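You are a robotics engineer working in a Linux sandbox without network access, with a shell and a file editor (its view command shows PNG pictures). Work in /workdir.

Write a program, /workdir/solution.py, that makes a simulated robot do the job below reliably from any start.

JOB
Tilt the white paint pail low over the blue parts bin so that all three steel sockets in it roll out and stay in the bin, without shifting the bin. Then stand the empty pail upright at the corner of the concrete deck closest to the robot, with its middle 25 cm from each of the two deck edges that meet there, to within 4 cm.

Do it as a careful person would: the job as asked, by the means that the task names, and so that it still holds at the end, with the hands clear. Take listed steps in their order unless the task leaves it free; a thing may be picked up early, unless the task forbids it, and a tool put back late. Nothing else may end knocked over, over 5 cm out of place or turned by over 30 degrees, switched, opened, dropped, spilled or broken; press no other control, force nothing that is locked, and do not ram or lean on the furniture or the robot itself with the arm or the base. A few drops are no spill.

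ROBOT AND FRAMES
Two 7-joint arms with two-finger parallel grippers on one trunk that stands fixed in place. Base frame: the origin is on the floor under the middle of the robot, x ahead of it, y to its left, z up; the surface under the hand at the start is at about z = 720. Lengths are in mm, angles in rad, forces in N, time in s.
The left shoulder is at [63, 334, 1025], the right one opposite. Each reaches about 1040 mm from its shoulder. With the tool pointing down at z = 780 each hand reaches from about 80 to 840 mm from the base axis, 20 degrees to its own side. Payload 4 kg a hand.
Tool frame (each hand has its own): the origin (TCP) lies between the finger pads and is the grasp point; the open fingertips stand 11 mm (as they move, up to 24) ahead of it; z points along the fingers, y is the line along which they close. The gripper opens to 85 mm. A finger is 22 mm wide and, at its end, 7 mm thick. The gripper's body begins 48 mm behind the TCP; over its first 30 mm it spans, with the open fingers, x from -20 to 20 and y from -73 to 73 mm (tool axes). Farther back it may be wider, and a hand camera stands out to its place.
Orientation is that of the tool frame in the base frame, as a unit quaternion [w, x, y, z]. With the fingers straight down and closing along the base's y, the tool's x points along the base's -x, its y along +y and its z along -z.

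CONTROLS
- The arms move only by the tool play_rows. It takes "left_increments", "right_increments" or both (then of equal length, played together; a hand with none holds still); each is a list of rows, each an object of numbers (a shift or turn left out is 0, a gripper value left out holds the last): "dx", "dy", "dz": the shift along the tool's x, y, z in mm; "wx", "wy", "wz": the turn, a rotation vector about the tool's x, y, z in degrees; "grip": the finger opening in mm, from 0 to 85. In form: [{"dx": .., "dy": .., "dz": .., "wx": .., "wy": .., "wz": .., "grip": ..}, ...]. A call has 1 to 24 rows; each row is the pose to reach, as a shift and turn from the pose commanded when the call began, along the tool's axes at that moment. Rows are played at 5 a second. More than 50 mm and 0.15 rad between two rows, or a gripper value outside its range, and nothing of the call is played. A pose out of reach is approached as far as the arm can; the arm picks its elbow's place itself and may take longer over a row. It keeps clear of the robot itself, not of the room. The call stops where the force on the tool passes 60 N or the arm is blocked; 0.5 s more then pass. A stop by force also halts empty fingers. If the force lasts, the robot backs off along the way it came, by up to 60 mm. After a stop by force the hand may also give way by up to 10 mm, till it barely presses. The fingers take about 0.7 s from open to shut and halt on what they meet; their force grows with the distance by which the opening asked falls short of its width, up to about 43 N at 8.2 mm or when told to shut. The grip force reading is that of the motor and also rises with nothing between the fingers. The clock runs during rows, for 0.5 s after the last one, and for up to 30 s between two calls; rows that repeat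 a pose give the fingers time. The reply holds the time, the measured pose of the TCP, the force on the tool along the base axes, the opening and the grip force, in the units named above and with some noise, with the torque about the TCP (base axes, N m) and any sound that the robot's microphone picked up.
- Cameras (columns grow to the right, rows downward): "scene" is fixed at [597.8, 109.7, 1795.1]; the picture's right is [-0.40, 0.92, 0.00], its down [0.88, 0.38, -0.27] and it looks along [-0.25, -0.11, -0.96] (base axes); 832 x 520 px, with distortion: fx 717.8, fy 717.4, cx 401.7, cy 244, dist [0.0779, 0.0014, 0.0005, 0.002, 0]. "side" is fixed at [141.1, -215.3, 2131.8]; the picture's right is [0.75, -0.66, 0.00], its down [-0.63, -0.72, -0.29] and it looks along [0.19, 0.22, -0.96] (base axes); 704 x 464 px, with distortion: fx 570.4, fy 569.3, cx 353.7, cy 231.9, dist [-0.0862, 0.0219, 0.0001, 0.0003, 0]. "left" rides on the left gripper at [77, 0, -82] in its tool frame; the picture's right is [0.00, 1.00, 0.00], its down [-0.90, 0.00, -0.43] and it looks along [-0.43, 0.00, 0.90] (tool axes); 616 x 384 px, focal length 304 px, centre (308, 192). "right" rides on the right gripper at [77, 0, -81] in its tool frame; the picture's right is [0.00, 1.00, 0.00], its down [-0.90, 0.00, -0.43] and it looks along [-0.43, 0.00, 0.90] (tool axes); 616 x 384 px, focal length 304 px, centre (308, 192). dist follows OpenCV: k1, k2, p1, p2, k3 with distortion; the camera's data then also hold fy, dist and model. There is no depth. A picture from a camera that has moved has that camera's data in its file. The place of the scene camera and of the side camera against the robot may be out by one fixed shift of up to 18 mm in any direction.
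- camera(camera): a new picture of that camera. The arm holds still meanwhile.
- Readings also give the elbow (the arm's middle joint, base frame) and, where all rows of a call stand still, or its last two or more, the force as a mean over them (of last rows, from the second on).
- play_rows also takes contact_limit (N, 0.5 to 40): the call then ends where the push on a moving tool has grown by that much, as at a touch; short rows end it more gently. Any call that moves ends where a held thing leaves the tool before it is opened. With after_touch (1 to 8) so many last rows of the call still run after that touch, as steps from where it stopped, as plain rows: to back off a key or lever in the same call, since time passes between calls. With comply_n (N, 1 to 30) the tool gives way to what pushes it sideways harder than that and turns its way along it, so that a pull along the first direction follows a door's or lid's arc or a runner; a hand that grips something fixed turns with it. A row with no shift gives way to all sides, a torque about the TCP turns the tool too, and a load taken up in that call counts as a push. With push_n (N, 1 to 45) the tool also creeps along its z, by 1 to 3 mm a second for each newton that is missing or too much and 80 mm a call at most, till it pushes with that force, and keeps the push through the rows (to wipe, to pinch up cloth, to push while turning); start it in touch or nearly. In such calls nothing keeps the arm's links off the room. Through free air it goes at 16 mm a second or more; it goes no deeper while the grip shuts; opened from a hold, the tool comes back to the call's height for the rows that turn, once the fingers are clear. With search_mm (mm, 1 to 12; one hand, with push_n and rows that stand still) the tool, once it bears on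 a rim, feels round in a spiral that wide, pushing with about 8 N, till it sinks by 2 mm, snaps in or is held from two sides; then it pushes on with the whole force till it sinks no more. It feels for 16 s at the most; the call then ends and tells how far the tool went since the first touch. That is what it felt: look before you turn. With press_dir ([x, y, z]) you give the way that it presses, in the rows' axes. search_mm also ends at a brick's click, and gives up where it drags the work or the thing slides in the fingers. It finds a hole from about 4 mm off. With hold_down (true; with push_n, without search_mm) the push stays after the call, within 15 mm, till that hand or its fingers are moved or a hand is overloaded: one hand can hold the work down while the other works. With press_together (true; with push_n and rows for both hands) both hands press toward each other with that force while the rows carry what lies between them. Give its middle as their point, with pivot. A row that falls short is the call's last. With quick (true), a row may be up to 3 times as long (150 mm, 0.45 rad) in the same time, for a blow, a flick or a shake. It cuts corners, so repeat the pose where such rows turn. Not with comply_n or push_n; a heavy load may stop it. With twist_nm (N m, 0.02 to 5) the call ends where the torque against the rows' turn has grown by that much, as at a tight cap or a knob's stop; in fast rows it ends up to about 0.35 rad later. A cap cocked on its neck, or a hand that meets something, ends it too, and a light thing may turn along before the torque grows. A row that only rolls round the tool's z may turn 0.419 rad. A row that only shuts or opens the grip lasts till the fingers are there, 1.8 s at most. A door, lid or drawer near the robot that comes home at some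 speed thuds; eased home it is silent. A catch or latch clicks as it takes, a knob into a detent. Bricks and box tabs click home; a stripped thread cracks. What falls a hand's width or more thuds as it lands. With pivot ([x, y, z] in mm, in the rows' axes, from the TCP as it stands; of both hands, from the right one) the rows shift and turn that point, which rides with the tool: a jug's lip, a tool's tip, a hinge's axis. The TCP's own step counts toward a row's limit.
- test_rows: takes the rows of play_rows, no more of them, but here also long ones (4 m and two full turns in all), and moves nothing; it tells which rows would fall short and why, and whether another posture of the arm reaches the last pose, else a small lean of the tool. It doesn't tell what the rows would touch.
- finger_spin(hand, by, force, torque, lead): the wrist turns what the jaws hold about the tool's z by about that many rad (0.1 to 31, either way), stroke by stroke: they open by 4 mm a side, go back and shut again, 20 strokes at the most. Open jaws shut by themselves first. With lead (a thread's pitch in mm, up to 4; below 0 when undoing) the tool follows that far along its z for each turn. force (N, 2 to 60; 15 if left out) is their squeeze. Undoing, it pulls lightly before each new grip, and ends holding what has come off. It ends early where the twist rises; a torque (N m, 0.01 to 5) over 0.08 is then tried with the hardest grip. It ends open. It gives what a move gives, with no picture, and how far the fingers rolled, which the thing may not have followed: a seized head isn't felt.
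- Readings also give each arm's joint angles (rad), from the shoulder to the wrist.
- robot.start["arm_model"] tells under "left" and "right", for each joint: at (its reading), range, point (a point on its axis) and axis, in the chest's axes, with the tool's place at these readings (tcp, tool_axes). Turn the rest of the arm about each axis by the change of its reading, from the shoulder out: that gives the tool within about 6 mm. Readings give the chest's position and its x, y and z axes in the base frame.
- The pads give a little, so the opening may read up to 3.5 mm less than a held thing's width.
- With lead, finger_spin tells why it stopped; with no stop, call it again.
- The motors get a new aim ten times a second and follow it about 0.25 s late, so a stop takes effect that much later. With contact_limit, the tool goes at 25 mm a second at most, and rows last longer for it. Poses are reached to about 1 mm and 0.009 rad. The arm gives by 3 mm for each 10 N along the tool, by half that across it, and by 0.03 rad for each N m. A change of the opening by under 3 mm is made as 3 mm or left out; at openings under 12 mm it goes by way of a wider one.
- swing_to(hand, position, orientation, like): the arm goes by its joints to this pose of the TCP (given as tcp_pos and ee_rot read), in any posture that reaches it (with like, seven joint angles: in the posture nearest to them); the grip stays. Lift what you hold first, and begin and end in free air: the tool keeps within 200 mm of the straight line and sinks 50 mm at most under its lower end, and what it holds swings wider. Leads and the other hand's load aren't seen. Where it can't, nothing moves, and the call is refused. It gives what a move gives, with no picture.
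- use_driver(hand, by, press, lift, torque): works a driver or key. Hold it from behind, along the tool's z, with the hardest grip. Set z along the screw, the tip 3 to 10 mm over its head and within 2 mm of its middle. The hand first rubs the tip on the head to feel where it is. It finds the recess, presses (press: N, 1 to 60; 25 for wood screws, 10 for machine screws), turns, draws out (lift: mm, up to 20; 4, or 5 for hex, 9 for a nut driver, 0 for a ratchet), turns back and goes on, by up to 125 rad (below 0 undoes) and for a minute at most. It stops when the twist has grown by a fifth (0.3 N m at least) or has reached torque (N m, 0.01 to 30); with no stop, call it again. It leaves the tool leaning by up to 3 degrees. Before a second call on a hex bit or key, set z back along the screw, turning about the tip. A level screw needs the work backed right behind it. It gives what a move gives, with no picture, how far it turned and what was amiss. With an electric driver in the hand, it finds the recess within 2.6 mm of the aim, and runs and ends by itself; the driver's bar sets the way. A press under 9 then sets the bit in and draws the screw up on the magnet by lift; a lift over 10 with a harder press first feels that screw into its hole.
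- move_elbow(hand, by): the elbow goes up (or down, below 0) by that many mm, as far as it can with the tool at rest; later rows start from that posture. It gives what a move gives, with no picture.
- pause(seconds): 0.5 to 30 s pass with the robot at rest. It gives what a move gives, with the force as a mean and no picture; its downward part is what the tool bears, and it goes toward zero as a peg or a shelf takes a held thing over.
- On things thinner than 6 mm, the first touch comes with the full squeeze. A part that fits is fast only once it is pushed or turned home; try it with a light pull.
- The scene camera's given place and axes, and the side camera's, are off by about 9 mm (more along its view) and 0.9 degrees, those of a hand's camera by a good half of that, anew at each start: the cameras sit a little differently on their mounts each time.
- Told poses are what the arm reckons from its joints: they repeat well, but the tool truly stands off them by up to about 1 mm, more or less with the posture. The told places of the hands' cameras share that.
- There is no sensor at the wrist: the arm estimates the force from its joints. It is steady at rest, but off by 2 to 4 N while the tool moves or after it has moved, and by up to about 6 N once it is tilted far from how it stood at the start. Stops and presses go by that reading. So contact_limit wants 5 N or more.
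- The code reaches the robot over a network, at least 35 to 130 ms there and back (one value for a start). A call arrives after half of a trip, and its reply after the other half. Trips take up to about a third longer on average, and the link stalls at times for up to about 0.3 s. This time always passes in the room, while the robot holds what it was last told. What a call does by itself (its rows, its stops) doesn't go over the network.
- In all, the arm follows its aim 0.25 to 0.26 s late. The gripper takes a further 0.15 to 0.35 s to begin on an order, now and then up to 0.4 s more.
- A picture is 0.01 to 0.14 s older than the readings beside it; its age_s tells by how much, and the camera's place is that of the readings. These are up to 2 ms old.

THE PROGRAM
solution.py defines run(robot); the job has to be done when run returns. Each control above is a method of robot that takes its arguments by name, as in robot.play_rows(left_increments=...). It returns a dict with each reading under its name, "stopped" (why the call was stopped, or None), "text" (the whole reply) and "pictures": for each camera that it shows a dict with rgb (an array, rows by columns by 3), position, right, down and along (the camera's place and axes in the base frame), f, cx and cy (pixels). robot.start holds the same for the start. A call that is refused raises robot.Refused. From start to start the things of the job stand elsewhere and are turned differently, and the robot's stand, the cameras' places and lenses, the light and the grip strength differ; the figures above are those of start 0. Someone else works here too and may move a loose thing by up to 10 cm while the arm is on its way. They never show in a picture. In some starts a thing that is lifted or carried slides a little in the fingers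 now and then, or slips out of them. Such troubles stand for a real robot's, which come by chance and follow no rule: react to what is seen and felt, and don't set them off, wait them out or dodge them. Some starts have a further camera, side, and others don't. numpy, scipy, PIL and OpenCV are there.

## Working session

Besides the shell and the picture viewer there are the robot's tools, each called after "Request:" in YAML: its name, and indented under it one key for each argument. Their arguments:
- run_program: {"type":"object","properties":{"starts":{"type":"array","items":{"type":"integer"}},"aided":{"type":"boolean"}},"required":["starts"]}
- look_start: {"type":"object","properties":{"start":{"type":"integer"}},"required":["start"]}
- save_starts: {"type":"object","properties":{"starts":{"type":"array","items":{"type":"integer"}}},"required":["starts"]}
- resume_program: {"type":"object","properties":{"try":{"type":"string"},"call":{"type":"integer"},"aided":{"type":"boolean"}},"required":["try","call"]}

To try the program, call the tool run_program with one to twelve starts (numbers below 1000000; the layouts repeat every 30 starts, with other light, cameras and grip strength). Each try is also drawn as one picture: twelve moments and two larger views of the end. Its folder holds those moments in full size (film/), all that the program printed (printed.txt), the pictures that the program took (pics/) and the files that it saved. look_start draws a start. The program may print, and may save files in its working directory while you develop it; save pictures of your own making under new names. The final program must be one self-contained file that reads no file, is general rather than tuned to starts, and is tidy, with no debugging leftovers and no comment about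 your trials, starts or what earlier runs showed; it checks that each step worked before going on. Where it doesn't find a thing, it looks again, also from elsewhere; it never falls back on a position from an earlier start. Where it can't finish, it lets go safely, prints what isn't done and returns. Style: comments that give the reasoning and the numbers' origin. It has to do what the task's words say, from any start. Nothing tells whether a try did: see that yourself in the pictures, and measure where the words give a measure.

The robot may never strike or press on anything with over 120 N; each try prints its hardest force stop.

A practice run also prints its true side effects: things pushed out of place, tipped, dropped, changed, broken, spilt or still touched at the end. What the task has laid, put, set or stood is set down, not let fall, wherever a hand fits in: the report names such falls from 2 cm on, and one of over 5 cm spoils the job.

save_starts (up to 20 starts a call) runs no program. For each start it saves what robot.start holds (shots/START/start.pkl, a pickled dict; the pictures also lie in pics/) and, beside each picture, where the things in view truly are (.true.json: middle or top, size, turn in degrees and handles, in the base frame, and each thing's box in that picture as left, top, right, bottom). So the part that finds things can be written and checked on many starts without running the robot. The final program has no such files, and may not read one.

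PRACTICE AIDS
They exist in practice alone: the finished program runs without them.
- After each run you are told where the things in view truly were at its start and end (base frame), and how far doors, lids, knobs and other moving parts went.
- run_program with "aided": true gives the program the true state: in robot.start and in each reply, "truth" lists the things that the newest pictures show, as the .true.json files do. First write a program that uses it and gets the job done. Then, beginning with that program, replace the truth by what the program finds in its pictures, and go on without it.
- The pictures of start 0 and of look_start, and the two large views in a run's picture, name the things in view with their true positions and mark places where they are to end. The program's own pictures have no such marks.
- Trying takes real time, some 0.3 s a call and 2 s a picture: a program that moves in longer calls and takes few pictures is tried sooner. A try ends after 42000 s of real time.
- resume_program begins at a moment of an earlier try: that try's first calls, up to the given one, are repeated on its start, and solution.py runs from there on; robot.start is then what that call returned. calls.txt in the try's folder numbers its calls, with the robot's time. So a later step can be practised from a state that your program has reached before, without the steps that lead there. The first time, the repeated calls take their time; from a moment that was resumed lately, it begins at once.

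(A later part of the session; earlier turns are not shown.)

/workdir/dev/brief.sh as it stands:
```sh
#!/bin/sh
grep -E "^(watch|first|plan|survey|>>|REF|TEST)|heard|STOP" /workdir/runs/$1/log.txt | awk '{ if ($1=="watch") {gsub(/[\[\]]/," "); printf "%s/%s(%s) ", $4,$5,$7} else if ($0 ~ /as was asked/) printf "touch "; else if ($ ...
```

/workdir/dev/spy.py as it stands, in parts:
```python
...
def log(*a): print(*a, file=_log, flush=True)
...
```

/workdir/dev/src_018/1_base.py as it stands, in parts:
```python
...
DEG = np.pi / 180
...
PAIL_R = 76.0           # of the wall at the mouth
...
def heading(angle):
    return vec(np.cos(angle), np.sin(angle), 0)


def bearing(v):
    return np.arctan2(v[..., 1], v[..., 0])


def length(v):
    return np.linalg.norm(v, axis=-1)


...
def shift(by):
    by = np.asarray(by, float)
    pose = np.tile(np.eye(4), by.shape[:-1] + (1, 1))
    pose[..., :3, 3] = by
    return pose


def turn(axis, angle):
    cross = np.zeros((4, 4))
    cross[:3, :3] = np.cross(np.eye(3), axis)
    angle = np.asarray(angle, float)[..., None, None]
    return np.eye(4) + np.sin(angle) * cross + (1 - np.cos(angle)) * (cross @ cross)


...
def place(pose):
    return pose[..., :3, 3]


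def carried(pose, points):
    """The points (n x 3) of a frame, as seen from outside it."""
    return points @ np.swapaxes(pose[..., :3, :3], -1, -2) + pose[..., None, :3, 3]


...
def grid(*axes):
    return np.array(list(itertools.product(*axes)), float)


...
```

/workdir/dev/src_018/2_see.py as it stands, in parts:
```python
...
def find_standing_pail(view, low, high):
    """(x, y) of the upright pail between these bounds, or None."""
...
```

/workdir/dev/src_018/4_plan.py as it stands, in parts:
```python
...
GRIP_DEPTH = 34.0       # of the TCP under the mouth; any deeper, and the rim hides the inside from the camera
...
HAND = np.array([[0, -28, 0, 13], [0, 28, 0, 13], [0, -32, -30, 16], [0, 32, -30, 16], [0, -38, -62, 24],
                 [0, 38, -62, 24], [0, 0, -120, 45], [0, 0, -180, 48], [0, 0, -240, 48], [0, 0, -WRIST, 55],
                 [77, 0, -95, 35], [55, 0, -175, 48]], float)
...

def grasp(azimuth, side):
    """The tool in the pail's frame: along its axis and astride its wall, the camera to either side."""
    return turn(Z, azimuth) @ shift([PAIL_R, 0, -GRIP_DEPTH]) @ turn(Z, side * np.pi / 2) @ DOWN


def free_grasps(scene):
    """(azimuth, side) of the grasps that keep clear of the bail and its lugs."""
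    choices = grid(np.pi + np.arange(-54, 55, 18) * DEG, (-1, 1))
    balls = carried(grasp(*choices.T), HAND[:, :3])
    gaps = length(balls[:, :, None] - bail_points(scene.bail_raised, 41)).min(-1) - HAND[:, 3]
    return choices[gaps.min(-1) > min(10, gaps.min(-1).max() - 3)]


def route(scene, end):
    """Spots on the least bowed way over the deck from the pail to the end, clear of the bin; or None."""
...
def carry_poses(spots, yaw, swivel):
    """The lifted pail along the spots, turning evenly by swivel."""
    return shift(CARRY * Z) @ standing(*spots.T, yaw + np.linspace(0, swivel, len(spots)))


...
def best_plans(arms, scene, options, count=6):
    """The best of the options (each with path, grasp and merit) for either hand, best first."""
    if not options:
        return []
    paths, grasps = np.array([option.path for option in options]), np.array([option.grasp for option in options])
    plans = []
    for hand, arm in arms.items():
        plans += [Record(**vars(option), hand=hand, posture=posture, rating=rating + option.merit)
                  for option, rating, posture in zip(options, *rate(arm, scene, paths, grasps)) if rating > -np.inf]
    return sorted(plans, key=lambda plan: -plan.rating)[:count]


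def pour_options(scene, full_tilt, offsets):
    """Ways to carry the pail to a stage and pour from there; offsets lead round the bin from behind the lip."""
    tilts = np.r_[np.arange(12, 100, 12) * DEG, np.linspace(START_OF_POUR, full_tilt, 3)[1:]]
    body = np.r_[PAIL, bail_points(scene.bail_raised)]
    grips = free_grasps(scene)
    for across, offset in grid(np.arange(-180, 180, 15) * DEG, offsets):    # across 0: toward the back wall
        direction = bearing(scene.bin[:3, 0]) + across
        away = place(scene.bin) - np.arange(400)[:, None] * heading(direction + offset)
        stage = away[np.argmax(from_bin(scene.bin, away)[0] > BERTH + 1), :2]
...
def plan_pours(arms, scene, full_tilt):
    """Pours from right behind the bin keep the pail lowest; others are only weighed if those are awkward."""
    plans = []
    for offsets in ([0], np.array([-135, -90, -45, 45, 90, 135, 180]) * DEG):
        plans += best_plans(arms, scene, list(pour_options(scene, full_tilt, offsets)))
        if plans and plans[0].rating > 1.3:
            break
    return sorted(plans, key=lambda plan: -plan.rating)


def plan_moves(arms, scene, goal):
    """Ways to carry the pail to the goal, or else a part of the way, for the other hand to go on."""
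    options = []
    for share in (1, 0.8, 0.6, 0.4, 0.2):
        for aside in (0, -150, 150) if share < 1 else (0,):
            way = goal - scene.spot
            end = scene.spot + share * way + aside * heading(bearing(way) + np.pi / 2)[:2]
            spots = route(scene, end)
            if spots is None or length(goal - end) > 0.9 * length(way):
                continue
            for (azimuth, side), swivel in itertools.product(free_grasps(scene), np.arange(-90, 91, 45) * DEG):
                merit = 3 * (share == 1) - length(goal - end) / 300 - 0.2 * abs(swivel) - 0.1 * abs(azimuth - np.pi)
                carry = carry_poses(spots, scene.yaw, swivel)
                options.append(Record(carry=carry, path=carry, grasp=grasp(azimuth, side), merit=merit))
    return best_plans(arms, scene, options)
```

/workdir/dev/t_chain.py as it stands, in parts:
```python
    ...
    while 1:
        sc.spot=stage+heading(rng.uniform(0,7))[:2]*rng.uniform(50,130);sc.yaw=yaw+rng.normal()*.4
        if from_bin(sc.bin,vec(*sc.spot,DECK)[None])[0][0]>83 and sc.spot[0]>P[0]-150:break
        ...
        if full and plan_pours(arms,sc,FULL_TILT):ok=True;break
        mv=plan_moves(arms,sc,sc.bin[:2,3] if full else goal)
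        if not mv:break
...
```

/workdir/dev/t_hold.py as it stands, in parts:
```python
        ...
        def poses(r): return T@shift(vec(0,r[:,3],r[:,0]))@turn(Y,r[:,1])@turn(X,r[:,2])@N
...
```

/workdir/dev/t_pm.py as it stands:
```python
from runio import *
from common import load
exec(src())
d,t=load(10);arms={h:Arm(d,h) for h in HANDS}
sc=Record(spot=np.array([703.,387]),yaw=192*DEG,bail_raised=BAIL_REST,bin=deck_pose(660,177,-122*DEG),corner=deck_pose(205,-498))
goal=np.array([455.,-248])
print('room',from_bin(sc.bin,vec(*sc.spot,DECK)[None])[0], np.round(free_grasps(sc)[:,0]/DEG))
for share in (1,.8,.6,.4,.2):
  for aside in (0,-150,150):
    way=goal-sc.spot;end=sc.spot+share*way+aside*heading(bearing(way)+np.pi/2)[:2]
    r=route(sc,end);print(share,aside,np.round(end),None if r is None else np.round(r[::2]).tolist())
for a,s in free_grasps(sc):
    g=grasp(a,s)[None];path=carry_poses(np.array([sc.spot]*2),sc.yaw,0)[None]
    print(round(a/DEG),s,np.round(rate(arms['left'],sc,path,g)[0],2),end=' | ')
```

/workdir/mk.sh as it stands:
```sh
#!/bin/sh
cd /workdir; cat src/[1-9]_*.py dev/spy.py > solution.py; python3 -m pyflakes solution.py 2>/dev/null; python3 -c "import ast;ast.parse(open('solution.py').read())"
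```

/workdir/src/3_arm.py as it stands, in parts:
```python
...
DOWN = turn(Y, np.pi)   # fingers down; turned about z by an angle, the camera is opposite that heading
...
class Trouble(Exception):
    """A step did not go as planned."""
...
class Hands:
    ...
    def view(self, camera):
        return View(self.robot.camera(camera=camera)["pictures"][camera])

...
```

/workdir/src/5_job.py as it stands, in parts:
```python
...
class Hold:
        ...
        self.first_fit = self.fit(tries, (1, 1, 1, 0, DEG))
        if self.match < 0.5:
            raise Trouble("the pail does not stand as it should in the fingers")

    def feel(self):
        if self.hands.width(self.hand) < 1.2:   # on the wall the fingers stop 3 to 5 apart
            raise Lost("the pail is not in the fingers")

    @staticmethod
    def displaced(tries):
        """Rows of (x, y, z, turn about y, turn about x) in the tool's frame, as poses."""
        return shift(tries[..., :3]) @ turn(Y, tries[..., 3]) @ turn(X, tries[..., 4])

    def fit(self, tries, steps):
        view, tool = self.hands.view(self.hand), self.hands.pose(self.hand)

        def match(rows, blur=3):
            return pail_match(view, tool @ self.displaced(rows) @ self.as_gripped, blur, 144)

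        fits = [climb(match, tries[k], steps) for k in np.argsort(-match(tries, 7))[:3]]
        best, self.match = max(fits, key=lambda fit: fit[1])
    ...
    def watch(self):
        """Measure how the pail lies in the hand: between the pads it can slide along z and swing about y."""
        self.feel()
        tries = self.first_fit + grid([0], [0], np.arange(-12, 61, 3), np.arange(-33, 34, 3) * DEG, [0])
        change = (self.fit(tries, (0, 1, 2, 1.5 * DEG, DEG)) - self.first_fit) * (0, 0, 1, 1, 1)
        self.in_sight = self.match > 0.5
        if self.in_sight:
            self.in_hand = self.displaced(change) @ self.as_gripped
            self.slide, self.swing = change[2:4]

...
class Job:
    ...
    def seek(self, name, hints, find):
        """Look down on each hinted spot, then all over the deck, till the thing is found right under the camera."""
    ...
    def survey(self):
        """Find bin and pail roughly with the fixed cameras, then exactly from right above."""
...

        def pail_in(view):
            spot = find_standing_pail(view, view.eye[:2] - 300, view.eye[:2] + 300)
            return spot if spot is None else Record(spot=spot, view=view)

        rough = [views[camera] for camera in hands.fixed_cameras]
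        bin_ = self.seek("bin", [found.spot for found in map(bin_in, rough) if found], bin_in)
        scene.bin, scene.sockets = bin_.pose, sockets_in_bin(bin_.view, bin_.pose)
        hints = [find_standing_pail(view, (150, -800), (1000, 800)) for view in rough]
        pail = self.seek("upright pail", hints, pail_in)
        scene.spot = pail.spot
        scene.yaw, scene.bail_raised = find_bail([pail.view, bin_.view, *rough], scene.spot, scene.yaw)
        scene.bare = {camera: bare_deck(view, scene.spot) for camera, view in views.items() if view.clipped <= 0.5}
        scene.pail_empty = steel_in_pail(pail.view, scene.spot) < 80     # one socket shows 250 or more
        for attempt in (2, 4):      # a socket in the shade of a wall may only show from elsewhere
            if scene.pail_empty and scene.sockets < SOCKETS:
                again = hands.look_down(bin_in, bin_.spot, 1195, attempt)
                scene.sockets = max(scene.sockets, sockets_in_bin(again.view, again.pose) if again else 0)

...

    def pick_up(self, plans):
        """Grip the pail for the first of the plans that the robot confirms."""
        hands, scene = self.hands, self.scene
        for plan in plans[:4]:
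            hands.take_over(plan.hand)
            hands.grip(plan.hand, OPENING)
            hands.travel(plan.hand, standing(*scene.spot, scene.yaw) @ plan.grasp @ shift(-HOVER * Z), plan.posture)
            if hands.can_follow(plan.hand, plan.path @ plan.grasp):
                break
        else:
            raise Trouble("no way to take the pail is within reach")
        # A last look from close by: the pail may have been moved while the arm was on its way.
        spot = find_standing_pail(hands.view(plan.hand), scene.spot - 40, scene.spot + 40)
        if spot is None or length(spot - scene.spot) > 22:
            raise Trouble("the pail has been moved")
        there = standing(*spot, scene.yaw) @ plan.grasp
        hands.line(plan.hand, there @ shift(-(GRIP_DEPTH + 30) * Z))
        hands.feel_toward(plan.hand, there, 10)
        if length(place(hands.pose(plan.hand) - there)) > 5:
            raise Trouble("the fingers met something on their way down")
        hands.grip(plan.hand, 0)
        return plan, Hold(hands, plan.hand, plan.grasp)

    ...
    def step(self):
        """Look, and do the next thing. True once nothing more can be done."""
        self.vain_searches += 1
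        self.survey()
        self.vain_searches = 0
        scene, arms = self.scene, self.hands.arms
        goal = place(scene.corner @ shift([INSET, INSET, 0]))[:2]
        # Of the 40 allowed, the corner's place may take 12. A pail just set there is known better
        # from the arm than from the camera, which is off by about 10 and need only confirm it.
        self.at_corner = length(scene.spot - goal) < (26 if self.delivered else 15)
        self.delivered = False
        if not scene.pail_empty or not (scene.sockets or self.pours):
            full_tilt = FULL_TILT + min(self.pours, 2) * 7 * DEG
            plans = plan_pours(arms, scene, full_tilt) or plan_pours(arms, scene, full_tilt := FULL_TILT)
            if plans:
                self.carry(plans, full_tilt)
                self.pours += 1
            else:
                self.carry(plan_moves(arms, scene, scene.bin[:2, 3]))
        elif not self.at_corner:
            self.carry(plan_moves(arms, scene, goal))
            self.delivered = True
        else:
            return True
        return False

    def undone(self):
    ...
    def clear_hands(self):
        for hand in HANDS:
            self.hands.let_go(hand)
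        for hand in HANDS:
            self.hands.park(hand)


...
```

```bash
cd /workdir; python3 - <<'E'
def edit(p,pairs):
    s=open(p).read()
    for a,b in pairs:
        assert s.count(a)==1,a
        s=s.replace(a,b)
    open(p,'w').write(s)
s=open('src/4_plan.py').read()
edit('src/4_plan.py',[
('''BERTH = ''','''LEAN = 25 * DEG         # of the hand where the pail is far off: it spares the arm 130 of reach
BERTH = '''),
(s[s.index("def grasp("):s.index("    gaps = length(balls")],'''def grasp(azimuth, side, lean=0.0):
    """The tool in the pail's frame: astride its wall, the camera to either side, leaning away from that."""
    depth = GRIP_DEPTH - 25 * np.sin(lean)      # leaning lowers one edge of the gripper's body toward the rim
    return turn(Z, azimuth) @ shift([PAIL_R, 0, -depth]) @ turn(Z, side * np.pi / 2) @ DOWN @ turn(Y, lean)


def free_grasps(scene, lean=0.0):
    """(azimuth, side) of the grasps that keep clear of the bail and its lugs."""
    choices = grid(np.pi + np.arange(-54, 55, 18) * DEG, (-1, 1))
    balls = carried(grasp(*choices.T, lean), HAND[:, :3])
'''),
(s[s.index("def plan_moves("):],'''def move_options(scene, goal, lean):
    """Ways to carry the pail to the goal, or else a part of the way, for another grip to go on."""
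    way = goal - scene.spot
    for share, aside in [(1, 0), *grid((0.8, 0.6, 0.4, 0.2), (0, -150, 150))]:
        end = scene.spot + share * way + aside * heading(bearing(way) + np.pi / 2)[:2]
        spots = route(scene, end)
        if spots is None or length(goal - end) > 0.9 * length(way):
            continue
        for (azimuth, side), swivel in itertools.product(free_grasps(scene, lean), np.arange(-90, 91, 45) * DEG):
            merit = 3 * (share == 1) - length(goal - end) / 300 - 0.2 * abs(swivel) - 0.1 * abs(azimuth - np.pi)
            carry = carry_poses(spots, scene.yaw, swivel)
            yield Record(carry=carry, path=carry, grasp=grasp(azimuth, side, lean), merit=merit)


def plan_moves(arms, scene, goal):
    return best_plans(arms, scene, move_options(scene, goal, 0)) or best_plans(arms, scene, move_options(scene, goal, LEAN))
'''),
('''    if not options:
        return []
''','''    options = list(options)
    if not options:
        return []
'''),
("list(pour_options(scene, full_tilt, offsets))","pour_options(scene, full_tilt, offsets)"),
])
edit('src/5_job.py',[
('''    @staticmethod
    def displaced(tries):
        """Rows of (x, y, z, turn about y, turn about x) in the tool's frame, as poses."""
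        return shift(tries[..., :3]) @ turn(Y, tries[..., 3]) @ turn(X, tries[..., 4])
''','''    def displaced(self, tries):
        """The pail in the tool's frame, for rows of (x, y, slide toward its foot, turn about y, turn about x)."""
        by = tries[..., :3] @ np.array([X, Y, -self.as_gripped[:3, 2]])
        return shift(by) @ turn(Y, tries[..., 3]) @ turn(X, tries[..., 4]) @ self.as_gripped
'''),
("tool @ self.displaced(rows) @ self.as_gripped","tool @ self.displaced(rows)"),
("self.displaced(change) @ self.as_gripped","self.displaced(change)"),
("it can slide along z and swing about y","it can slide, and swing about y"),
('''        hints = [find_standing_pail(view, (150, -800), (1000, 800)) for view in rough]
        pail = self.seek("upright pail", hints, pail_in)
''','''        scene.sightings = [find_standing_pail(view, (150, -800), (1000, 800)) for view in rough]
        pail = self.seek("upright pail", scene.sightings, pail_in)
'''),
('''    def pick_up(self, plans):''','''    def check_pail(self):
        """Each fixed camera has to show the pail where it did in the survey."""
        for camera, before in zip(self.hands.fixed_cameras, self.scene.sightings):
            if before is not None:
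                now = find_standing_pail(self.hands.view(camera), before - 18, before + 19)
                if now is None or length(now - before) > 10:
                    self.at_corner = False
                    raise Trouble("the pail has been moved")

    def pick_up(self, plans):'''),
('''self.carry(plan_moves(arms, scene, scene.bin[:2, 3]))''','''self.carry(plan_moves(arms, scene, scene.bin[:2, 3]) or plan_moves(arms, scene, goal))'''),
('''        else:
            return True
''','''        else:
            self.clear_hands()
            self.check_pail()
            return True
'''),
])
E
./mk.sh; cd dev; python3 t_pm.py | tail -1 >/dev/null; cat >> t_pm.py <<'E'
print()
for p in plan_moves(arms,sc,goal):print(p.hand,round(p.rating,2),np.round(place(p.carry[-1])),np.round(p.posture,2))
E
python3 t_pm.py | tail -6;  export OMP_NUM_THREADS=1; sed -i 's/mv=plan_moves(arms,sc,sc.bin\[:2,3\] if full else goal)/mv=full and plan_moves(arms,sc,sc.bin[:2,3]) or plan_moves(arms,sc,goal)/; s/rng.uniform(50,130)/rng.uniform(80,220)/; s/rng.normal()\*.4/rng.normal()*1.0/' t_chain.py;  (python3 t_chain.py 0 20 > a.txt & python3 t_chain.py 1 20 > b.txt; wait); cat a.txt b.txt
```

```text
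left -0.43 [514. 315. 936.] [-0.39  0.62 -0.06  0.97 -0.28  1.25  0.81]
left -0.59 [514. 315. 936.] [-0.39  0.62 -0.06  0.97 -0.28  1.25  0.81]
left -0.6 [514. 315. 936.] [ 0.23  0.75  0.1   0.72  0.3   1.44 -1.01]
left -0.61 [514. 315. 936.] [ 0.23  0.76  0.1   0.71  0.35  1.56 -1.29]
left -0.63 [514. 315. 936.] [-0.4   0.77 -0.07  0.68 -0.34  1.49  1.08]
left -0.74 [514. 315. 936.] [-0.39  0.62 -0.06  0.97 -0.28  1.25  0.81]
0 of 300 [298   2]
0 of 300 [297   3]
```

```bash
cd /workdir; cat > dev/lean.py <<'E'

def plan_moves(arms, scene, goal):
    return best_plans(arms, scene, move_options(scene, goal, LEAN))
E
cat src/[1-9]_*.py dev/lean.py dev/spy.py > solution.py; python3 -c "import ast;ast.parse(open('solution.py').read())"
```

```text
(no output)
```

Request:
run_program:
  starts: [70,67,77,73]
  aided: true

```text
start 70: the program ran to its end; ended at 360 s after 238 calls; force stops 0; side effects: none; picture: runs/021_start70/film.png
truly, at the start (base frame, mm): paint pail middle [430.0, -80.0, 815.0], turned -90.0 degrees; parts bin middle [658.0, 171.0, 782.0], turned 149.0 degrees; 14 mm socket middle [430.0, -110.0, 740.0], turned -90.0 degrees; 17 mm socket middle [405.0, -80.0, 740.0], turned -90.0 degrees; 19 mm socket middle [455.0, -80.0, 740.0], turned -90.0 degrees; deck end top [410.0, -230.0, 720.0], turned -90.0 degrees; pail handle middle [474.0, -30.0, 907.0], turned to -0.0 degrees (shut 0.0, open 160.0)
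truly, at the end (base frame, mm): paint pail middle [458.0, -246.0, 815.0], turned -3.0 degrees; parts bin middle [658.0, 171.0, 782.0], turned 149.0 degrees; 14 mm socket middle [566.0, 124.0, 735.0], turned 158.0 degrees; 17 mm socket middle [619.0, 163.0, 737.0], turned 75.0 degrees; 19 mm socket middle [688.0, 169.0, 738.0], turned 79.0 degrees
truly, parts that move: pail handle turns from 0 (shut) to 160 (open) degrees: -0 at the start, -0 to 0.7 on the way, -0 at the end; degreaser bottle trigger turns from 0 (shut) to 20 (open) degrees: -0 at the start, -0 to -0 on the way, -0 at the end
Trouble: the pail slid in the fingers
Trouble: the pail is not in the fingers
Trouble: the pail slid in the fingers
Trouble: the pail slid in the fingers
Done.

start 67: the program ran to its end; ended at 321 s after 192 calls; force stops 0; side effects: none; picture: runs/021_start67/film.png
truly, at the start (base frame, mm): paint pail middle [430.0, -80.0, 815.0], turned -90.0 degrees; parts bin middle [341.0, 361.0, 782.0], turned -105.0 degrees; 14 mm socket middle [430.0, -110.0, 740.0], turned -90.0 degrees; 17 mm socket middle [405.0, -80.0, 740.0], turned -90.0 degrees; 19 mm socket middle [455.0, -80.0, 740.0], turned -90.0 degrees; deck end top [410.0, -230.0, 720.0], turned -90.0 degrees; pail handle middle [474.0, -30.0, 907.0], turned to -0.0 degrees (shut 0.0, open 160.0)
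truly, at the end (base frame, mm): paint pail middle [449.0, -251.0, 815.0], turned -99.0 degrees; parts bin middle [341.0, 362.0, 782.0], turned -105.0 degrees; 14 mm socket middle [334.0, 410.0, 735.0], turned -54.0 degrees; 17 mm socket middle [339.0, 308.0, 736.0], turned 85.0 degrees; 19 mm socket middle [429.0, 387.0, 738.0], turned -16.0 degrees; deck end top [410.0, -230.0, 720.0], turned -90.0 degrees
truly, parts that move: pail handle turns from 0 (shut) to 160 (open) degrees: -0 at the start, -0 to 0.1 on the way, -0 at the end; degreaser bottle trigger turns from 0 (shut) to 20 (open) degrees: -0 at the start, -0 to -0 on the way, -0 at the end
Trouble: the pail slid in the fingers
Trouble: the pail slid in the fingers
Done.

start 77: the program ran to its end; ended at 278 s after 148 calls; force stops 0; side effects: none; picture: runs/021_start77/film.png
truly, at the start (base frame, mm): paint pail middle [480.0, -130.0, 815.0], turned -90.0 degrees; parts bin middle [566.0, 122.0, 782.0], turned -137.0 degrees; 14 mm socket middle [480.0, -160.0, 740.0], turned -90.0 degrees; 17 mm socket middle [455.0, -130.0, 740.0], turned -90.0 degrees; 19 mm socket middle [505.0, -130.0, 740.0], turned -90.0 degrees; deck end top [460.0, -280.0, 720.0], turned -90.0 degrees; pail handle middle [524.0, -80.0, 907.0], turned to -0.0 degrees (shut 0.0, open 160.0)
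truly, at the end (base frame, mm): paint pail middle [508.0, -291.0, 815.0], turned -69.0 degrees; parts bin middle [567.0, 123.0, 782.0], turned -137.0 degrees; 14 mm socket middle [589.0, 165.0, 734.0], turned -155.0 degrees; 17 mm socket middle [543.0, 223.0, 740.0], turned 13.0 degrees; 19 mm socket middle [580.0, 131.0, 737.0], turned 151.0 degrees; deck end top [460.0, -280.0, 720.0], turned -90.0 degrees
truly, parts that move: pail handle turns from 0 (shut) to 160 (open) degrees: -0 at the start, -0 to -0 on the way, -0 at the end; degreaser bottle trigger turns from 0 (shut) to 20 (open) degrees: -0 at the start, -0 to -0 on the way, -0 at the end
Trouble: the pail slid in the fingers
Trouble: the pail slid in the fingers
Done.

start 73: the program ran to its end; ended at 218 s after 157 calls; force stops 0; side effects: none; picture: runs/021_start73/film.png
truly, at the start (base frame, mm): paint pail middle [430.0, -130.0, 815.0], turned -90.0 degrees; parts bin middle [495.0, 369.0, 782.0], turned -38.0 degrees; 14 mm socket middle [430.0, -160.0, 740.0], turned -90.0 degrees; 17 mm socket middle [405.0, -130.0, 740.0], turned -90.0 degrees; 19 mm socket middle [455.0, -130.0, 740.0], turned -90.0 degrees; deck end top [410.0, -280.0, 720.0], turned -90.0 degrees; pail handle middle [474.0, -80.0, 907.0], turned to -0.0 degrees (shut 0.0, open 160.0)
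truly, at the end (base frame, mm): paint pail middle [454.0, -303.0, 815.0], turned -41.0 degrees; parts bin middle [494.0, 369.0, 782.0], turned -38.0 degrees; 14 mm socket middle [482.0, 433.0, 734.0], turned 174.0 degrees; 17 mm socket middle [396.0, 328.0, 737.0], turned 124.0 degrees; 19 mm socket middle [480.0, 396.0, 737.0], turned -144.0 degrees; deck end top [410.0, -280.0, 720.0], turned -90.0 degrees
truly, parts that move: pail handle turns from 0 (shut) to 160 (open) degrees: -0 at the start, -0 to -0 on the way, -0 at the end; degreaser bottle trigger turns from 0 (shut) to 20 (open) degrees: -0 at the start, -0 to -0 on the way, -0 at the end
Done.
```

```bash
cd /workdir; dev/brief.sh 021_start70; for s in 67 77 73; do dev/brief.sh 021_start$s | tail -4; done; grep -n "left the tool\|thud" runs/021_start70/log.txt | cut -c1-150;  grep -B12 "not in the fingers" runs/021_start70/log.txt | cut -c1-170
```

```text
survey [432. -79.] [48. 10.] empty False 0 bin [662. 177.] -121 corner [ 205. -498.] -0.2
first [ 0.2 -1.5  1.9  0.  -0.3] 0.95
plan left 1.58 False
-0.8/0.(0.93) -0.2/-0.2(0.91) 3.8/0.(0.94) 7.5/0.(0.94) 12.2/0.2(0.95) 13./0.(0.95) touch 
>> Trouble: the pail slid in the fingers
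survey [601. 410.] [140.  10.] empty False 0 bin [660. 178.] -121 corner [ 205. -498.] -0.2
first [-6.2 -6.  11.5  0.  -0.1] 0.93
plan left 1.84 False
0.2/-0.2(0.88) -0.8/0.2(0.88) 9.5/-0.6(0.93) 9.8/-0.4(0.89) <thud, thud > 5.8/-0.8(0.95) 1.8/-0.4(0.95) 1.2/-0.4(0.95) 
  play l 168.4 [679. 427. 937.] w 0.0 33.7 Fz 1.6 heard: thud STOP stopped in row 19 (left hand): the held thing left the tool; the commanded pose is now the measured one
>> Trouble: the pail is not in the fingers
survey [705. 438.] [136.  10.] empty True 3 bin [659. 177.] -121 corner [ 205. -498.] -0.2
first [ 1.1 -0.8 -6.4  0.  -1.2] 0.66
plan left 0.84 None
29.2/0.8(0.64) 22.9/0.8(0.66) touch 
>> Trouble: the pail slid in the fingers
survey [707. 441.] [132.  10.] empty True 3 bin [662. 172.] -121 corner [ 205. -498.] -0.2
first [ 2.9 -0.8 -2.1  0.  -0.9] 0.66
plan left 0.89 None
6.6/1.1(0.67) 2./3.6(0.68) 7.7/4.1(0.67) 8.8/4.3(0.67) 7.7/4.1(0.68) 2./3.9(0.69) touch 
survey [ 510. -113.] [136.  10.] empty True 3 bin [663. 172.] -121 corner [ 205. -498.] -0.2
first [ 2.5  2.8 -3.4  0.  -2. ] 0.68
plan right 4.55 None
0.7/0.(0.69) 0.9/-0.2(0.7) 29./1.3(0.66) 30.8/1.9(0.67) touch 
>> Trouble: the pail slid in the fingers
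survey [ 461. -246.] [136.  10.] empty True 3 bin [661. 176.] -122 corner [ 205. -498.] -0.2
>> Done.
plan left 4.55 None
0.2/-0.2(0.71) -0.2/-0.2(0.7) 1.4/-0.4(0.7) -0.2/0.(0.7) touch 
survey [ 450. -251.] [36. 10.] empty True 3 bin [338. 361.] -16 corner [ 196. -499.] -0.8
>> Done.
plan left 4.52 None
-5.2/-0.6(0.7) 1.1/0.(0.67) 11.8/2.2(0.56) touch 
survey [ 504. -291.] [60. 10.] empty True 3 bin [559. 124.] -48 corner [ 253. -543.] -0.4
>> Done.
plan right 4.5 None
0.5/0.(0.65) 1.4/0.8(0.65) 0.9/-0.2(0.65) 0.7/-0.2(0.67) 1.4/0.4(0.66) 0.7/0.(0.66) touch 
survey [ 456. -304.] [92. 10.] empty True 3 bin [492. 365.] 52 corner [ 202. -552.] -0.1
>> Done.
112:  play l 152.6 [ 712.  205. 1023.] w 2.7 37.2 Fz -4.8 heard: thud, thud 
127:  play l 168.4 [679. 427. 937.] w 0.0 33.7 Fz 1.6 heard: thud STOP stopped in row 19 (left hand): the held thing left the tool; the commanded pose
 pic55 side 152.6 paint p [788.0, 220.0, 959.0] 99 parts b [658.0, 171.0, 783.0] 0
 pic56 right 152.6 paint p [788.0, 220.0, 959.0] 99 parts b [658.0, 171.0, 783.0] 0
  play l 157.8 [ 706.  204. 1025.] w 2.7 37.1 Fz -4.3 
 pic57 left 157.8 paint p [778.0, 221.0, 963.0] 102 parts b [658.0, 171.0, 782.0] 0
watch [ 0.   0.   1.8 -0.4  0. ] 0.95
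 pic58 scene 157.8 paint p [778.0, 221.0, 963.0] 102 parts b [658.0, 171.0, 782.0] 0
 pic59 side 157.8 paint p [778.0, 221.0, 963.0] 102 parts b [658.0, 171.0, 782.0] 0
 pic60 right 157.8 paint p [778.0, 220.0, 963.0] 102 parts b [658.0, 171.0, 782.0] 0
  play l 163.6 [ 696.  201. 1026.] w 2.7 36.8 Fz -3.6 
 pic61 left 163.6 paint p [773.0, 218.0, 970.0] 107 parts b [658.0, 171.0, 782.0] 0
watch [ 0.   0.   1.2 -0.4  0.1] 0.95
  play l 168.4 [679. 427. 937.] w 0.0 33.7 Fz 1.6 heard: thud STOP stopped in row 19 (left hand): the held thing left the tool; the commanded pose is now the measured one
>> Trouble: the pail is not in the fingers
```

View /workdir/runs/021_start70/film.png

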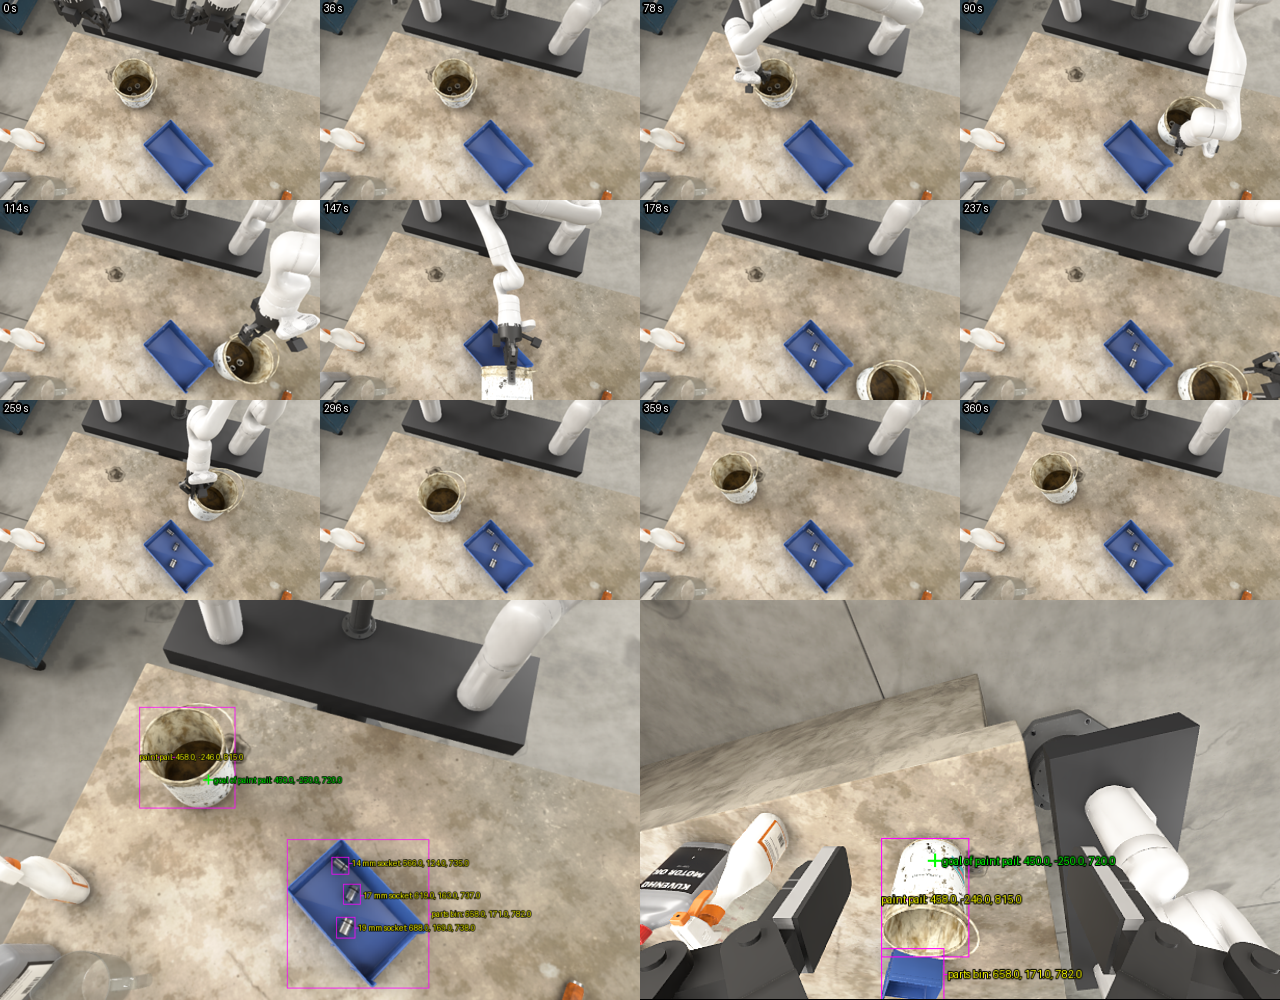

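```bash
cd /workdir; ./mk.sh; cat > dev/sum.py <<'E'
import sys,glob,re,numpy as np
for f in sorted(glob.glob(f'/workdir/runs/{sys.argv[1]}_*/log.txt'),key=lambda f:int(re.findall(r'start(\d+)',f)[0])):
    L=open(f).read().split('\n')
    w=[(np.array(re.findall(r'-?\d+\.\d*',l.split(']')[0]),float),float(l.split(']')[1])) for l in L if l.startswith('watch')]
    plans=' '.join(l.split()[1][0]+{'True':'P','False':'P*','None':'m'}[l.split()[3]] for l in L if l.startswith('plan'))
    sv=[l.split('empty')[1].split()[:2] for l in L if l.startswith('survey')]
    print(f.split('/')[-2],'z',min(x[0][2] for x in w),max(x[0][2] for x in w),'y',max(abs(x[0][3]) for x in w),'m',min(x[1] for x in w),'|',plans,'|',' '.join(a[0]+b for a,b in sv))
    for l in L:
        if l.startswith(('REF','TEST')) or 'STOP' in l and 'as was asked' not in l:print('  ',l[:150])
E
```

```text
(no output)
```

Request:
run_program:
  starts: [81,82,83,84,85,86,87,88,89,90,91,92]

```text
start 81: the program ran to its end; ended at 290 s after 160 calls; force stops 0; side effects: none; picture: runs/022_start81/film.png
truly, at the start (base frame, mm): paint pail middle [480.0, -80.0, 815.0], turned -90.0 degrees; parts bin middle [346.0, 229.0, 782.0], turned 16.0 degrees; 14 mm socket middle [480.0, -110.0, 740.0], turned -90.0 degrees; 17 mm socket middle [455.0, -80.0, 740.0], turned -90.0 degrees; 19 mm socket middle [505.0, -80.0, 740.0], turned -90.0 degrees; deck end top [460.0, -230.0, 720.0], turned -90.0 degrees; pail handle middle [524.0, -30.0, 907.0], turned to -0.0 degrees (shut 0.0, open 160.0)
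truly, at the end (base frame, mm): paint pail middle [504.0, -249.0, 815.0], turned -97.0 degrees; parts bin middle [346.0, 229.0, 782.0], turned 16.0 degrees; 14 mm socket middle [376.0, 233.0, 740.0], turned 42.0 degrees; 17 mm socket middle [316.0, 238.0, 737.0], turned 109.0 degrees; 19 mm socket middle [347.0, 326.0, 737.0], turned -101.0 degrees; deck end top [460.0, -230.0, 720.0], turned -90.0 degrees
truly, parts that move: pail handle turns from 0 (shut) to 160 (open) degrees: -0 at the start, -0 to 0.1 on the way, -0 at the end; degreaser bottle trigger turns from 0 (shut) to 20 (open) degrees: -0 at the start, -0 to -0 on the way, -0 at the end
Trouble: the pail slid in the fingers
Trouble: the pail slid in the fingers
Done.

start 82: the program ran to its end; ended at 384 s after 271 calls; force stops 0; side effects: none; picture: runs/022_start82/film.png
truly, at the start (base frame, mm): paint pail middle [430.0, -80.0, 815.0], turned -90.0 degrees; parts bin middle [536.0, 437.0, 782.0], turned -87.0 degrees; 14 mm socket middle [430.0, -110.0, 740.0], turned -90.0 degrees; 17 mm socket middle [405.0, -80.0, 740.0], turned -90.0 degrees; 19 mm socket middle [455.0, -80.0, 740.0], turned -90.0 degrees; deck end top [410.0, -230.0, 720.0], turned -90.0 degrees; pail handle middle [474.0, -30.0, 907.0], turned to -0.0 degrees (shut 0.0, open 160.0)
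truly, at the end (base frame, mm): paint pail middle [449.0, -250.0, 815.0], turned -76.0 degrees; parts bin middle [536.0, 438.0, 782.0], turned -87.0 degrees; 14 mm socket middle [482.0, 472.0, 735.0], turned -78.0 degrees; 17 mm socket middle [486.0, 444.0, 740.0], turned 55.0 degrees; 19 mm socket middle [520.0, 457.0, 740.0], turned 68.0 degrees; deck end top [410.0, -230.0, 720.0], turned -90.0 degrees
truly, parts that move: pail handle turns from 0 (shut) to 160 (open) degrees: -0 at the start, -0 to 0.1 on the way, -0 at the end; degreaser bottle trigger turns from 0 (shut) to 20 (open) degrees: -0 at the start, -0 to -0 on the way, -0 at the end
Trouble: the pail slid in the fingers
Trouble: the fingers met something on their way down
Done.

start 83: the program ran to its end; ended at 208 s after 135 calls; force stops 0; side effects: none; picture: runs/022_start83/film.png
truly, at the start (base frame, mm): paint pail middle [430.0, -80.0, 815.0], turned -90.0 degrees; parts bin middle [653.0, 152.0, 782.0], turned 67.0 degrees; 14 mm socket middle [430.0, -110.0, 740.0], turned -90.0 degrees; 17 mm socket middle [405.0, -80.0, 740.0], turned -90.0 degrees; 19 mm socket middle [455.0, -80.0, 740.0], turned -90.0 degrees; deck end top [410.0, -230.0, 720.0], turned -90.0 degrees; pail handle middle [474.0, -30.0, 907.0], turned to -0.0 degrees (shut 0.0, open 160.0)
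truly, at the end (base frame, mm): paint pail middle [466.0, -256.0, 815.0], turned -105.0 degrees; parts bin middle [653.0, 152.0, 782.0], turned 67.0 degrees; 14 mm socket middle [577.0, 226.0, 735.0], turned -16.0 degrees; 17 mm socket middle [703.0, 192.0, 740.0], turned 13.0 degrees; 19 mm socket middle [630.0, 216.0, 737.0], turned -40.0 degrees; deck end top [410.0, -230.0, 720.0], turned -90.0 degrees
truly, parts that move: pail handle turns from 0 (shut) to 160 (open) degrees: -0 at the start, -0 to -0 on the way, -0 at the end; degreaser bottle trigger turns from 0 (shut) to 20 (open) degrees: -0 at the start, -0 to -0 on the way, -0 at the end
Done.

start 84: the program ran to its end; ended at 273 s after 173 calls; force stops 0; side effects: none; picture: runs/022_start84/film.png
truly, at the start (base frame, mm): paint pail middle [430.0, -80.0, 815.0], turned -90.0 degrees; parts bin middle [520.0, 175.0, 782.0], turned -11.0 degrees; 14 mm socket middle [430.0, -110.0, 740.0], turned -90.0 degrees; 17 mm socket middle [405.0, -80.0, 740.0], turned -90.0 degrees; 19 mm socket middle [455.0, -80.0, 740.0], turned -90.0 degrees; deck end top [410.0, -230.0, 720.0], turned -90.0 degrees; pail handle middle [474.0, -30.0, 907.0], turned to -0.0 degrees (shut 0.0, open 160.0)
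truly, at the end (base frame, mm): paint pail middle [454.0, -252.0, 815.0], turned -118.0 degrees; parts bin middle [520.0, 175.0, 782.0], turned -11.0 degrees; 14 mm socket middle [478.0, 179.0, 735.0], turned -66.0 degrees; 17 mm socket middle [588.0, 231.0, 736.0], turned 170.0 degrees; 19 mm socket middle [576.0, 176.0, 740.0], turned 153.0 degrees; deck end top [410.0, -230.0, 720.0], turned -90.0 degrees
truly, parts that move: pail handle turns from 0 (shut) to 160 (open) degrees: -0 at the start, -0 to 0.1 on the way, -0 at the end; degreaser bottle trigger turns from 0 (shut) to 20 (open) degrees: -0 at the start, -0 to -0 on the way, -0 at the end
Trouble: the pail slid in the fingers
Done.

start 85: the program ran to its end; ended at 204 s after 124 calls; force stops 0; side effects: none; picture: runs/022_start85/film.png
truly, at the start (base frame, mm): paint pail middle [430.0, -30.0, 815.0], turned -90.0 degrees; parts bin middle [342.0, 218.0, 782.0], turned -19.0 degrees; 14 mm socket middle [430.0, -60.0, 740.0], turned -90.0 degrees; 17 mm socket middle [405.0, -30.0, 740.0], turned -90.0 degrees; 19 mm socket middle [455.0, -30.0, 740.0], turned -90.0 degrees; deck end top [410.0, -180.0, 720.0], turned -90.0 degrees; pail handle middle [474.0, 20.0, 907.0], turned to -0.0 degrees (shut 0.0, open 160.0)
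truly, at the end (base frame, mm): paint pail middle [450.0, -204.0, 815.0], turned -104.0 degrees; parts bin middle [342.0, 218.0, 782.0], turned -19.0 degrees; 14 mm socket middle [291.0, 230.0, 735.0], turned 149.0 degrees; 17 mm socket middle [367.0, 310.0, 740.0], turned -113.0 degrees; 19 mm socket middle [399.0, 257.0, 738.0], turned 101.0 degrees; deck end top [410.0, -180.0, 720.0], turned -90.0 degrees
truly, parts that move: pail handle turns from 0 (shut) to 160 (open) degrees: -0 at the start, -0 to -0 on the way, -0 at the end; degreaser bottle trigger turns from 0 (shut) to 20 (open) degrees: -0 at the start, -0 to -0 on the way, -0 at the end
Done.

start 86: the program ran to its end; ended at 203 s after 144 calls; force stops 0; side effects: none; picture: runs/022_start86/film.png
truly, at the start (base frame, mm): paint pail middle [480.0, -30.0, 815.0], turned -90.0 degrees; parts bin middle [560.0, 477.0, 782.0], turned -87.0 degrees; 14 mm socket middle [480.0, -60.0, 740.0], turned -90.0 degrees; 17 mm socket middle [455.0, -30.0, 740.0], turned -90.0 degrees; 19 mm socket middle [505.0, -30.0, 740.0], turned -90.0 degrees; deck end top [460.0, -180.0, 720.0], turned -90.0 degrees; pail handle middle [524.0, 20.0, 907.0], turned to -0.0 degrees (shut 0.0, open 160.0)
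truly, at the end (base frame, mm): paint pail middle [504.0, -199.0, 815.0], turned -123.0 degrees; parts bin middle [560.0, 477.0, 782.0], turned -87.0 degrees; 14 mm socket middle [475.0, 530.0, 735.0], turned -77.0 degrees; 17 mm socket middle [516.0, 511.0, 737.0], turned 157.0 degrees; 19 mm socket middle [557.0, 526.0, 737.0], turned -110.0 degrees; deck end top [460.0, -180.0, 720.0], turned -90.0 degrees
truly, parts that move: pail handle turns from 0 (shut) to 160 (open) degrees: -0 at the start, -0 to -0 on the way, -0 at the end; degreaser bottle trigger turns from 0 (shut) to 20 (open) degrees: -0 at the start, -0 to -0 on the way, -0 at the end
Done.

start 87: the program ran to its end; ended at 202 s after 127 calls; force stops 0; side effects: none; picture: runs/022_start87/film.png
truly, at the start (base frame, mm): paint pail middle [430.0, -80.0, 815.0], turned -90.0 degrees; parts bin middle [517.0, 215.0, 782.0], turned 5.0 degrees; 14 mm socket middle [430.0, -110.0, 740.0], turned -90.0 degrees; 17 mm socket middle [405.0, -80.0, 740.0], turned -90.0 degrees; 19 mm socket middle [455.0, -80.0, 740.0], turned -90.0 degrees; deck end top [410.0, -230.0, 720.0], turned -90.0 degrees; pail handle middle [474.0, -30.0, 907.0], turned to -0.0 degrees (shut 0.0, open 160.0)
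truly, at the end (base frame, mm): paint pail middle [447.0, -244.0, 815.0], turned -113.0 degrees; parts bin middle [517.0, 215.0, 782.0], turned 5.0 degrees; 14 mm socket middle [507.0, 241.0, 735.0], turned 51.0 degrees; 17 mm socket middle [474.0, 206.0, 737.0], turned 70.0 degrees; 19 mm socket middle [559.0, 294.0, 737.0], turned 36.0 degrees; deck end top [410.0, -230.0, 720.0], turned -90.0 degrees
truly, parts that move: pail handle turns from 0 (shut) to 160 (open) degrees: -0 at the start, -0 to 0.1 on the way, -0 at the end; degreaser bottle trigger turns from 0 (shut) to 20 (open) degrees: -0 at the start, -0 to -0 on the way, -0 at the end
Done.

start 88: the program ran to its end; ended at 208 s after 149 calls; force stops 0; side effects: none; picture: runs/022_start88/film.png
truly, at the start (base frame, mm): paint pail middle [430.0, -130.0, 815.0], turned -90.0 degrees; parts bin middle [365.0, 385.0, 782.0], turned 137.0 degrees; 14 mm socket middle [430.0, -160.0, 740.0], turned -90.0 degrees; 17 mm socket middle [405.0, -130.0, 740.0], turned -90.0 degrees; 19 mm socket middle [455.0, -130.0, 740.0], turned -90.0 degrees; deck end top [410.0, -280.0, 720.0], turned -90.0 degrees; pail handle middle [474.0, -80.0, 907.0], turned to -0.0 degrees (shut 0.0, open 160.0)
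truly, at the end (base frame, mm): paint pail middle [462.0, -299.0, 815.0], turned -73.0 degrees; parts bin middle [364.0, 386.0, 782.0], turned 138.0 degrees; 14 mm socket middle [383.0, 406.0, 735.0], turned 32.0 degrees; 17 mm socket middle [315.0, 414.0, 740.0], turned 58.0 degrees; 19 mm socket middle [336.0, 438.0, 738.0], turned 137.0 degrees; deck end top [410.0, -280.0, 720.0], turned -90.0 degrees
truly, parts that move: pail handle turns from 0 (shut) to 160 (open) degrees: -0 at the start, -0 to -0 on the way, -0 at the end; degreaser bottle trigger turns from 0 (shut) to 20 (open) degrees: -0 at the start, -0 to -0 on the way, -0 at the end
Done.

start 89: the program ran to its end; ended at 221 s after 145 calls; force stops 0; side effects: none; picture: runs/022_start89/film.png
truly, at the start (base frame, mm): paint pail middle [430.0, -130.0, 815.0], turned -90.0 degrees; parts bin middle [705.0, 212.0, 782.0], turned -134.0 degrees; 14 mm socket middle [430.0, -160.0, 740.0], turned -90.0 degrees; 17 mm socket middle [405.0, -130.0, 740.0], turned -90.0 degrees; 19 mm socket middle [455.0, -130.0, 740.0], turned -90.0 degrees; deck end top [410.0, -280.0, 720.0], turned -90.0 degrees; pail handle middle [474.0, -80.0, 907.0], turned to -0.0 degrees (shut 0.0, open 160.0)
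truly, at the end (base frame, mm): paint pail middle [451.0, -300.0, 815.0], turned 101.0 degrees; parts bin middle [705.0, 212.0, 782.0], turned -134.0 degrees; 14 mm socket middle [675.0, 159.0, 740.0], turned -162.0 degrees; 17 mm socket middle [715.0, 280.0, 736.0], turned -134.0 degrees; 19 mm socket middle [716.0, 135.0, 738.0], turned -75.0 degrees; deck end top [410.0, -280.0, 720.0], turned -90.0 degrees; pail handle middle [417.0, -357.0, 907.0], turned to -0.0 degrees (shut 0.0, open 160.0)
truly, parts that move: pail handle turns from 0 (shut) to 160 (open) degrees: -0 at the start, -0 to 0.1 on the way, -0 at the end; degreaser bottle trigger turns from 0 (shut) to 20 (open) degrees: -0 at the start, -0 to -0 on the way, -0 at the end
Trouble: the pail slid in the fingers
Done.

start 90: the program ran to its end; ended at 208 s after 116 calls; force stops 0; side effects: none; picture: runs/022_start90/film.png
truly, at the start (base frame, mm): paint pail middle [430.0, -80.0, 815.0], turned -90.0 degrees; parts bin middle [506.0, 179.0, 782.0], turned -78.0 degrees; 14 mm socket middle [430.0, -110.0, 740.0], turned -90.0 degrees; 17 mm socket middle [405.0, -80.0, 740.0], turned -90.0 degrees; 19 mm socket middle [455.0, -80.0, 740.0], turned -90.0 degrees; deck end top [410.0, -230.0, 720.0], turned -90.0 degrees; pail handle middle [474.0, -30.0, 907.0], turned to -0.0 degrees (shut 0.0, open 160.0)
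truly, at the end (base frame, mm): paint pail middle [451.0, -250.0, 815.0], turned -106.0 degrees; parts bin middle [506.0, 179.0, 782.0], turned -78.0 degrees; 14 mm socket middle [453.0, 125.0, 735.0], turned -59.0 degrees; 17 mm socket middle [498.0, 210.0, 737.0], turned -57.0 degrees; 19 mm socket middle [523.0, 232.0, 737.0], turned -129.0 degrees
truly, parts that move: pail handle turns from 0 (shut) to 160 (open) degrees: -0 at the start, -0 to -0 on the way, -0 at the end; degreaser bottle trigger turns from 0 (shut) to 20 (open) degrees: -0 at the start, -0 to -0 on the way, -0 at the end
Trouble: the pail slid in the fingers
Done.

start 91: the program ran to its end; ended at 226 s after 149 calls; force stops 0; side effects: none; picture: runs/022_start91/film.png
truly, at the start (base frame, mm): paint pail middle [430.0, -80.0, 815.0], turned -90.0 degrees; parts bin middle [311.0, 159.0, 782.0], turned 18.0 degrees; 14 mm socket middle [430.0, -110.0, 740.0], turned -90.0 degrees; 17 mm socket middle [405.0, -80.0, 740.0], turned -90.0 degrees; 19 mm socket middle [455.0, -80.0, 740.0], turned -90.0 degrees; deck end top [410.0, -230.0, 720.0], turned -90.0 degrees; pail handle middle [474.0, -30.0, 907.0], turned to -0.0 degrees (shut 0.0, open 160.0)
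truly, at the end (base frame, mm): paint pail middle [448.0, -251.0, 815.0], turned 77.0 degrees; parts bin middle [310.0, 158.0, 782.0], turned 18.0 degrees; 14 mm socket middle [376.0, 135.0, 735.0], turned -164.0 degrees; 17 mm socket middle [284.0, 83.0, 737.0], turned 167.0 degrees; 19 mm socket middle [257.0, 152.0, 740.0], turned -69.0 degrees
truly, parts that move: pail handle turns from 0 (shut) to 160 (open) degrees: -0 at the start, -0 to -0 on the way, -0 at the end; degreaser bottle trigger turns from 0 (shut) to 20 (open) degrees: -0 at the start, -0 to -0 on the way, -0 at the end
Done.

start 92: the program ran to its end; ended at 330 s after 216 calls; force stops 0; side effects: none; picture: runs/022_start92/film.png
truly, at the start (base frame, mm): paint pail middle [430.0, -80.0, 815.0], turned -90.0 degrees; parts bin middle [688.0, 204.0, 782.0], turned -56.0 degrees; 14 mm socket middle [430.0, -110.0, 740.0], turned -90.0 degrees; 17 mm socket middle [405.0, -80.0, 740.0], turned -90.0 degrees; 19 mm socket middle [455.0, -80.0, 740.0], turned -90.0 degrees; deck end top [410.0, -230.0, 720.0], turned -90.0 degrees; pail handle middle [474.0, -30.0, 907.0], turned to -0.0 degrees (shut 0.0, open 160.0)
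truly, at the end (base frame, mm): paint pail middle [448.0, -252.0, 815.0], turned -112.0 degrees; parts bin middle [687.0, 208.0, 782.0], turned -57.0 degrees; 14 mm socket middle [773.0, 258.0, 734.0], turned 38.0 degrees; 17 mm socket middle [659.0, 250.0, 740.0], turned 11.0 degrees; 19 mm socket middle [684.0, 271.0, 740.0], turned 53.0 degrees; deck end top [410.0, -230.0, 720.0], turned -90.0 degrees
truly, parts that move: pail handle turns from 0 (shut) to 160 (open) degrees: -0 at the start, -0 to -0 on the way, -0 at the end; degreaser bottle trigger turns from 0 (shut) to 20 (open) degrees: -0 at the start, -0 to -0 on the way, -0 at the end
Trouble: the pail slid in the fingers
Trouble: the pail slid in the fingers
Done.
```

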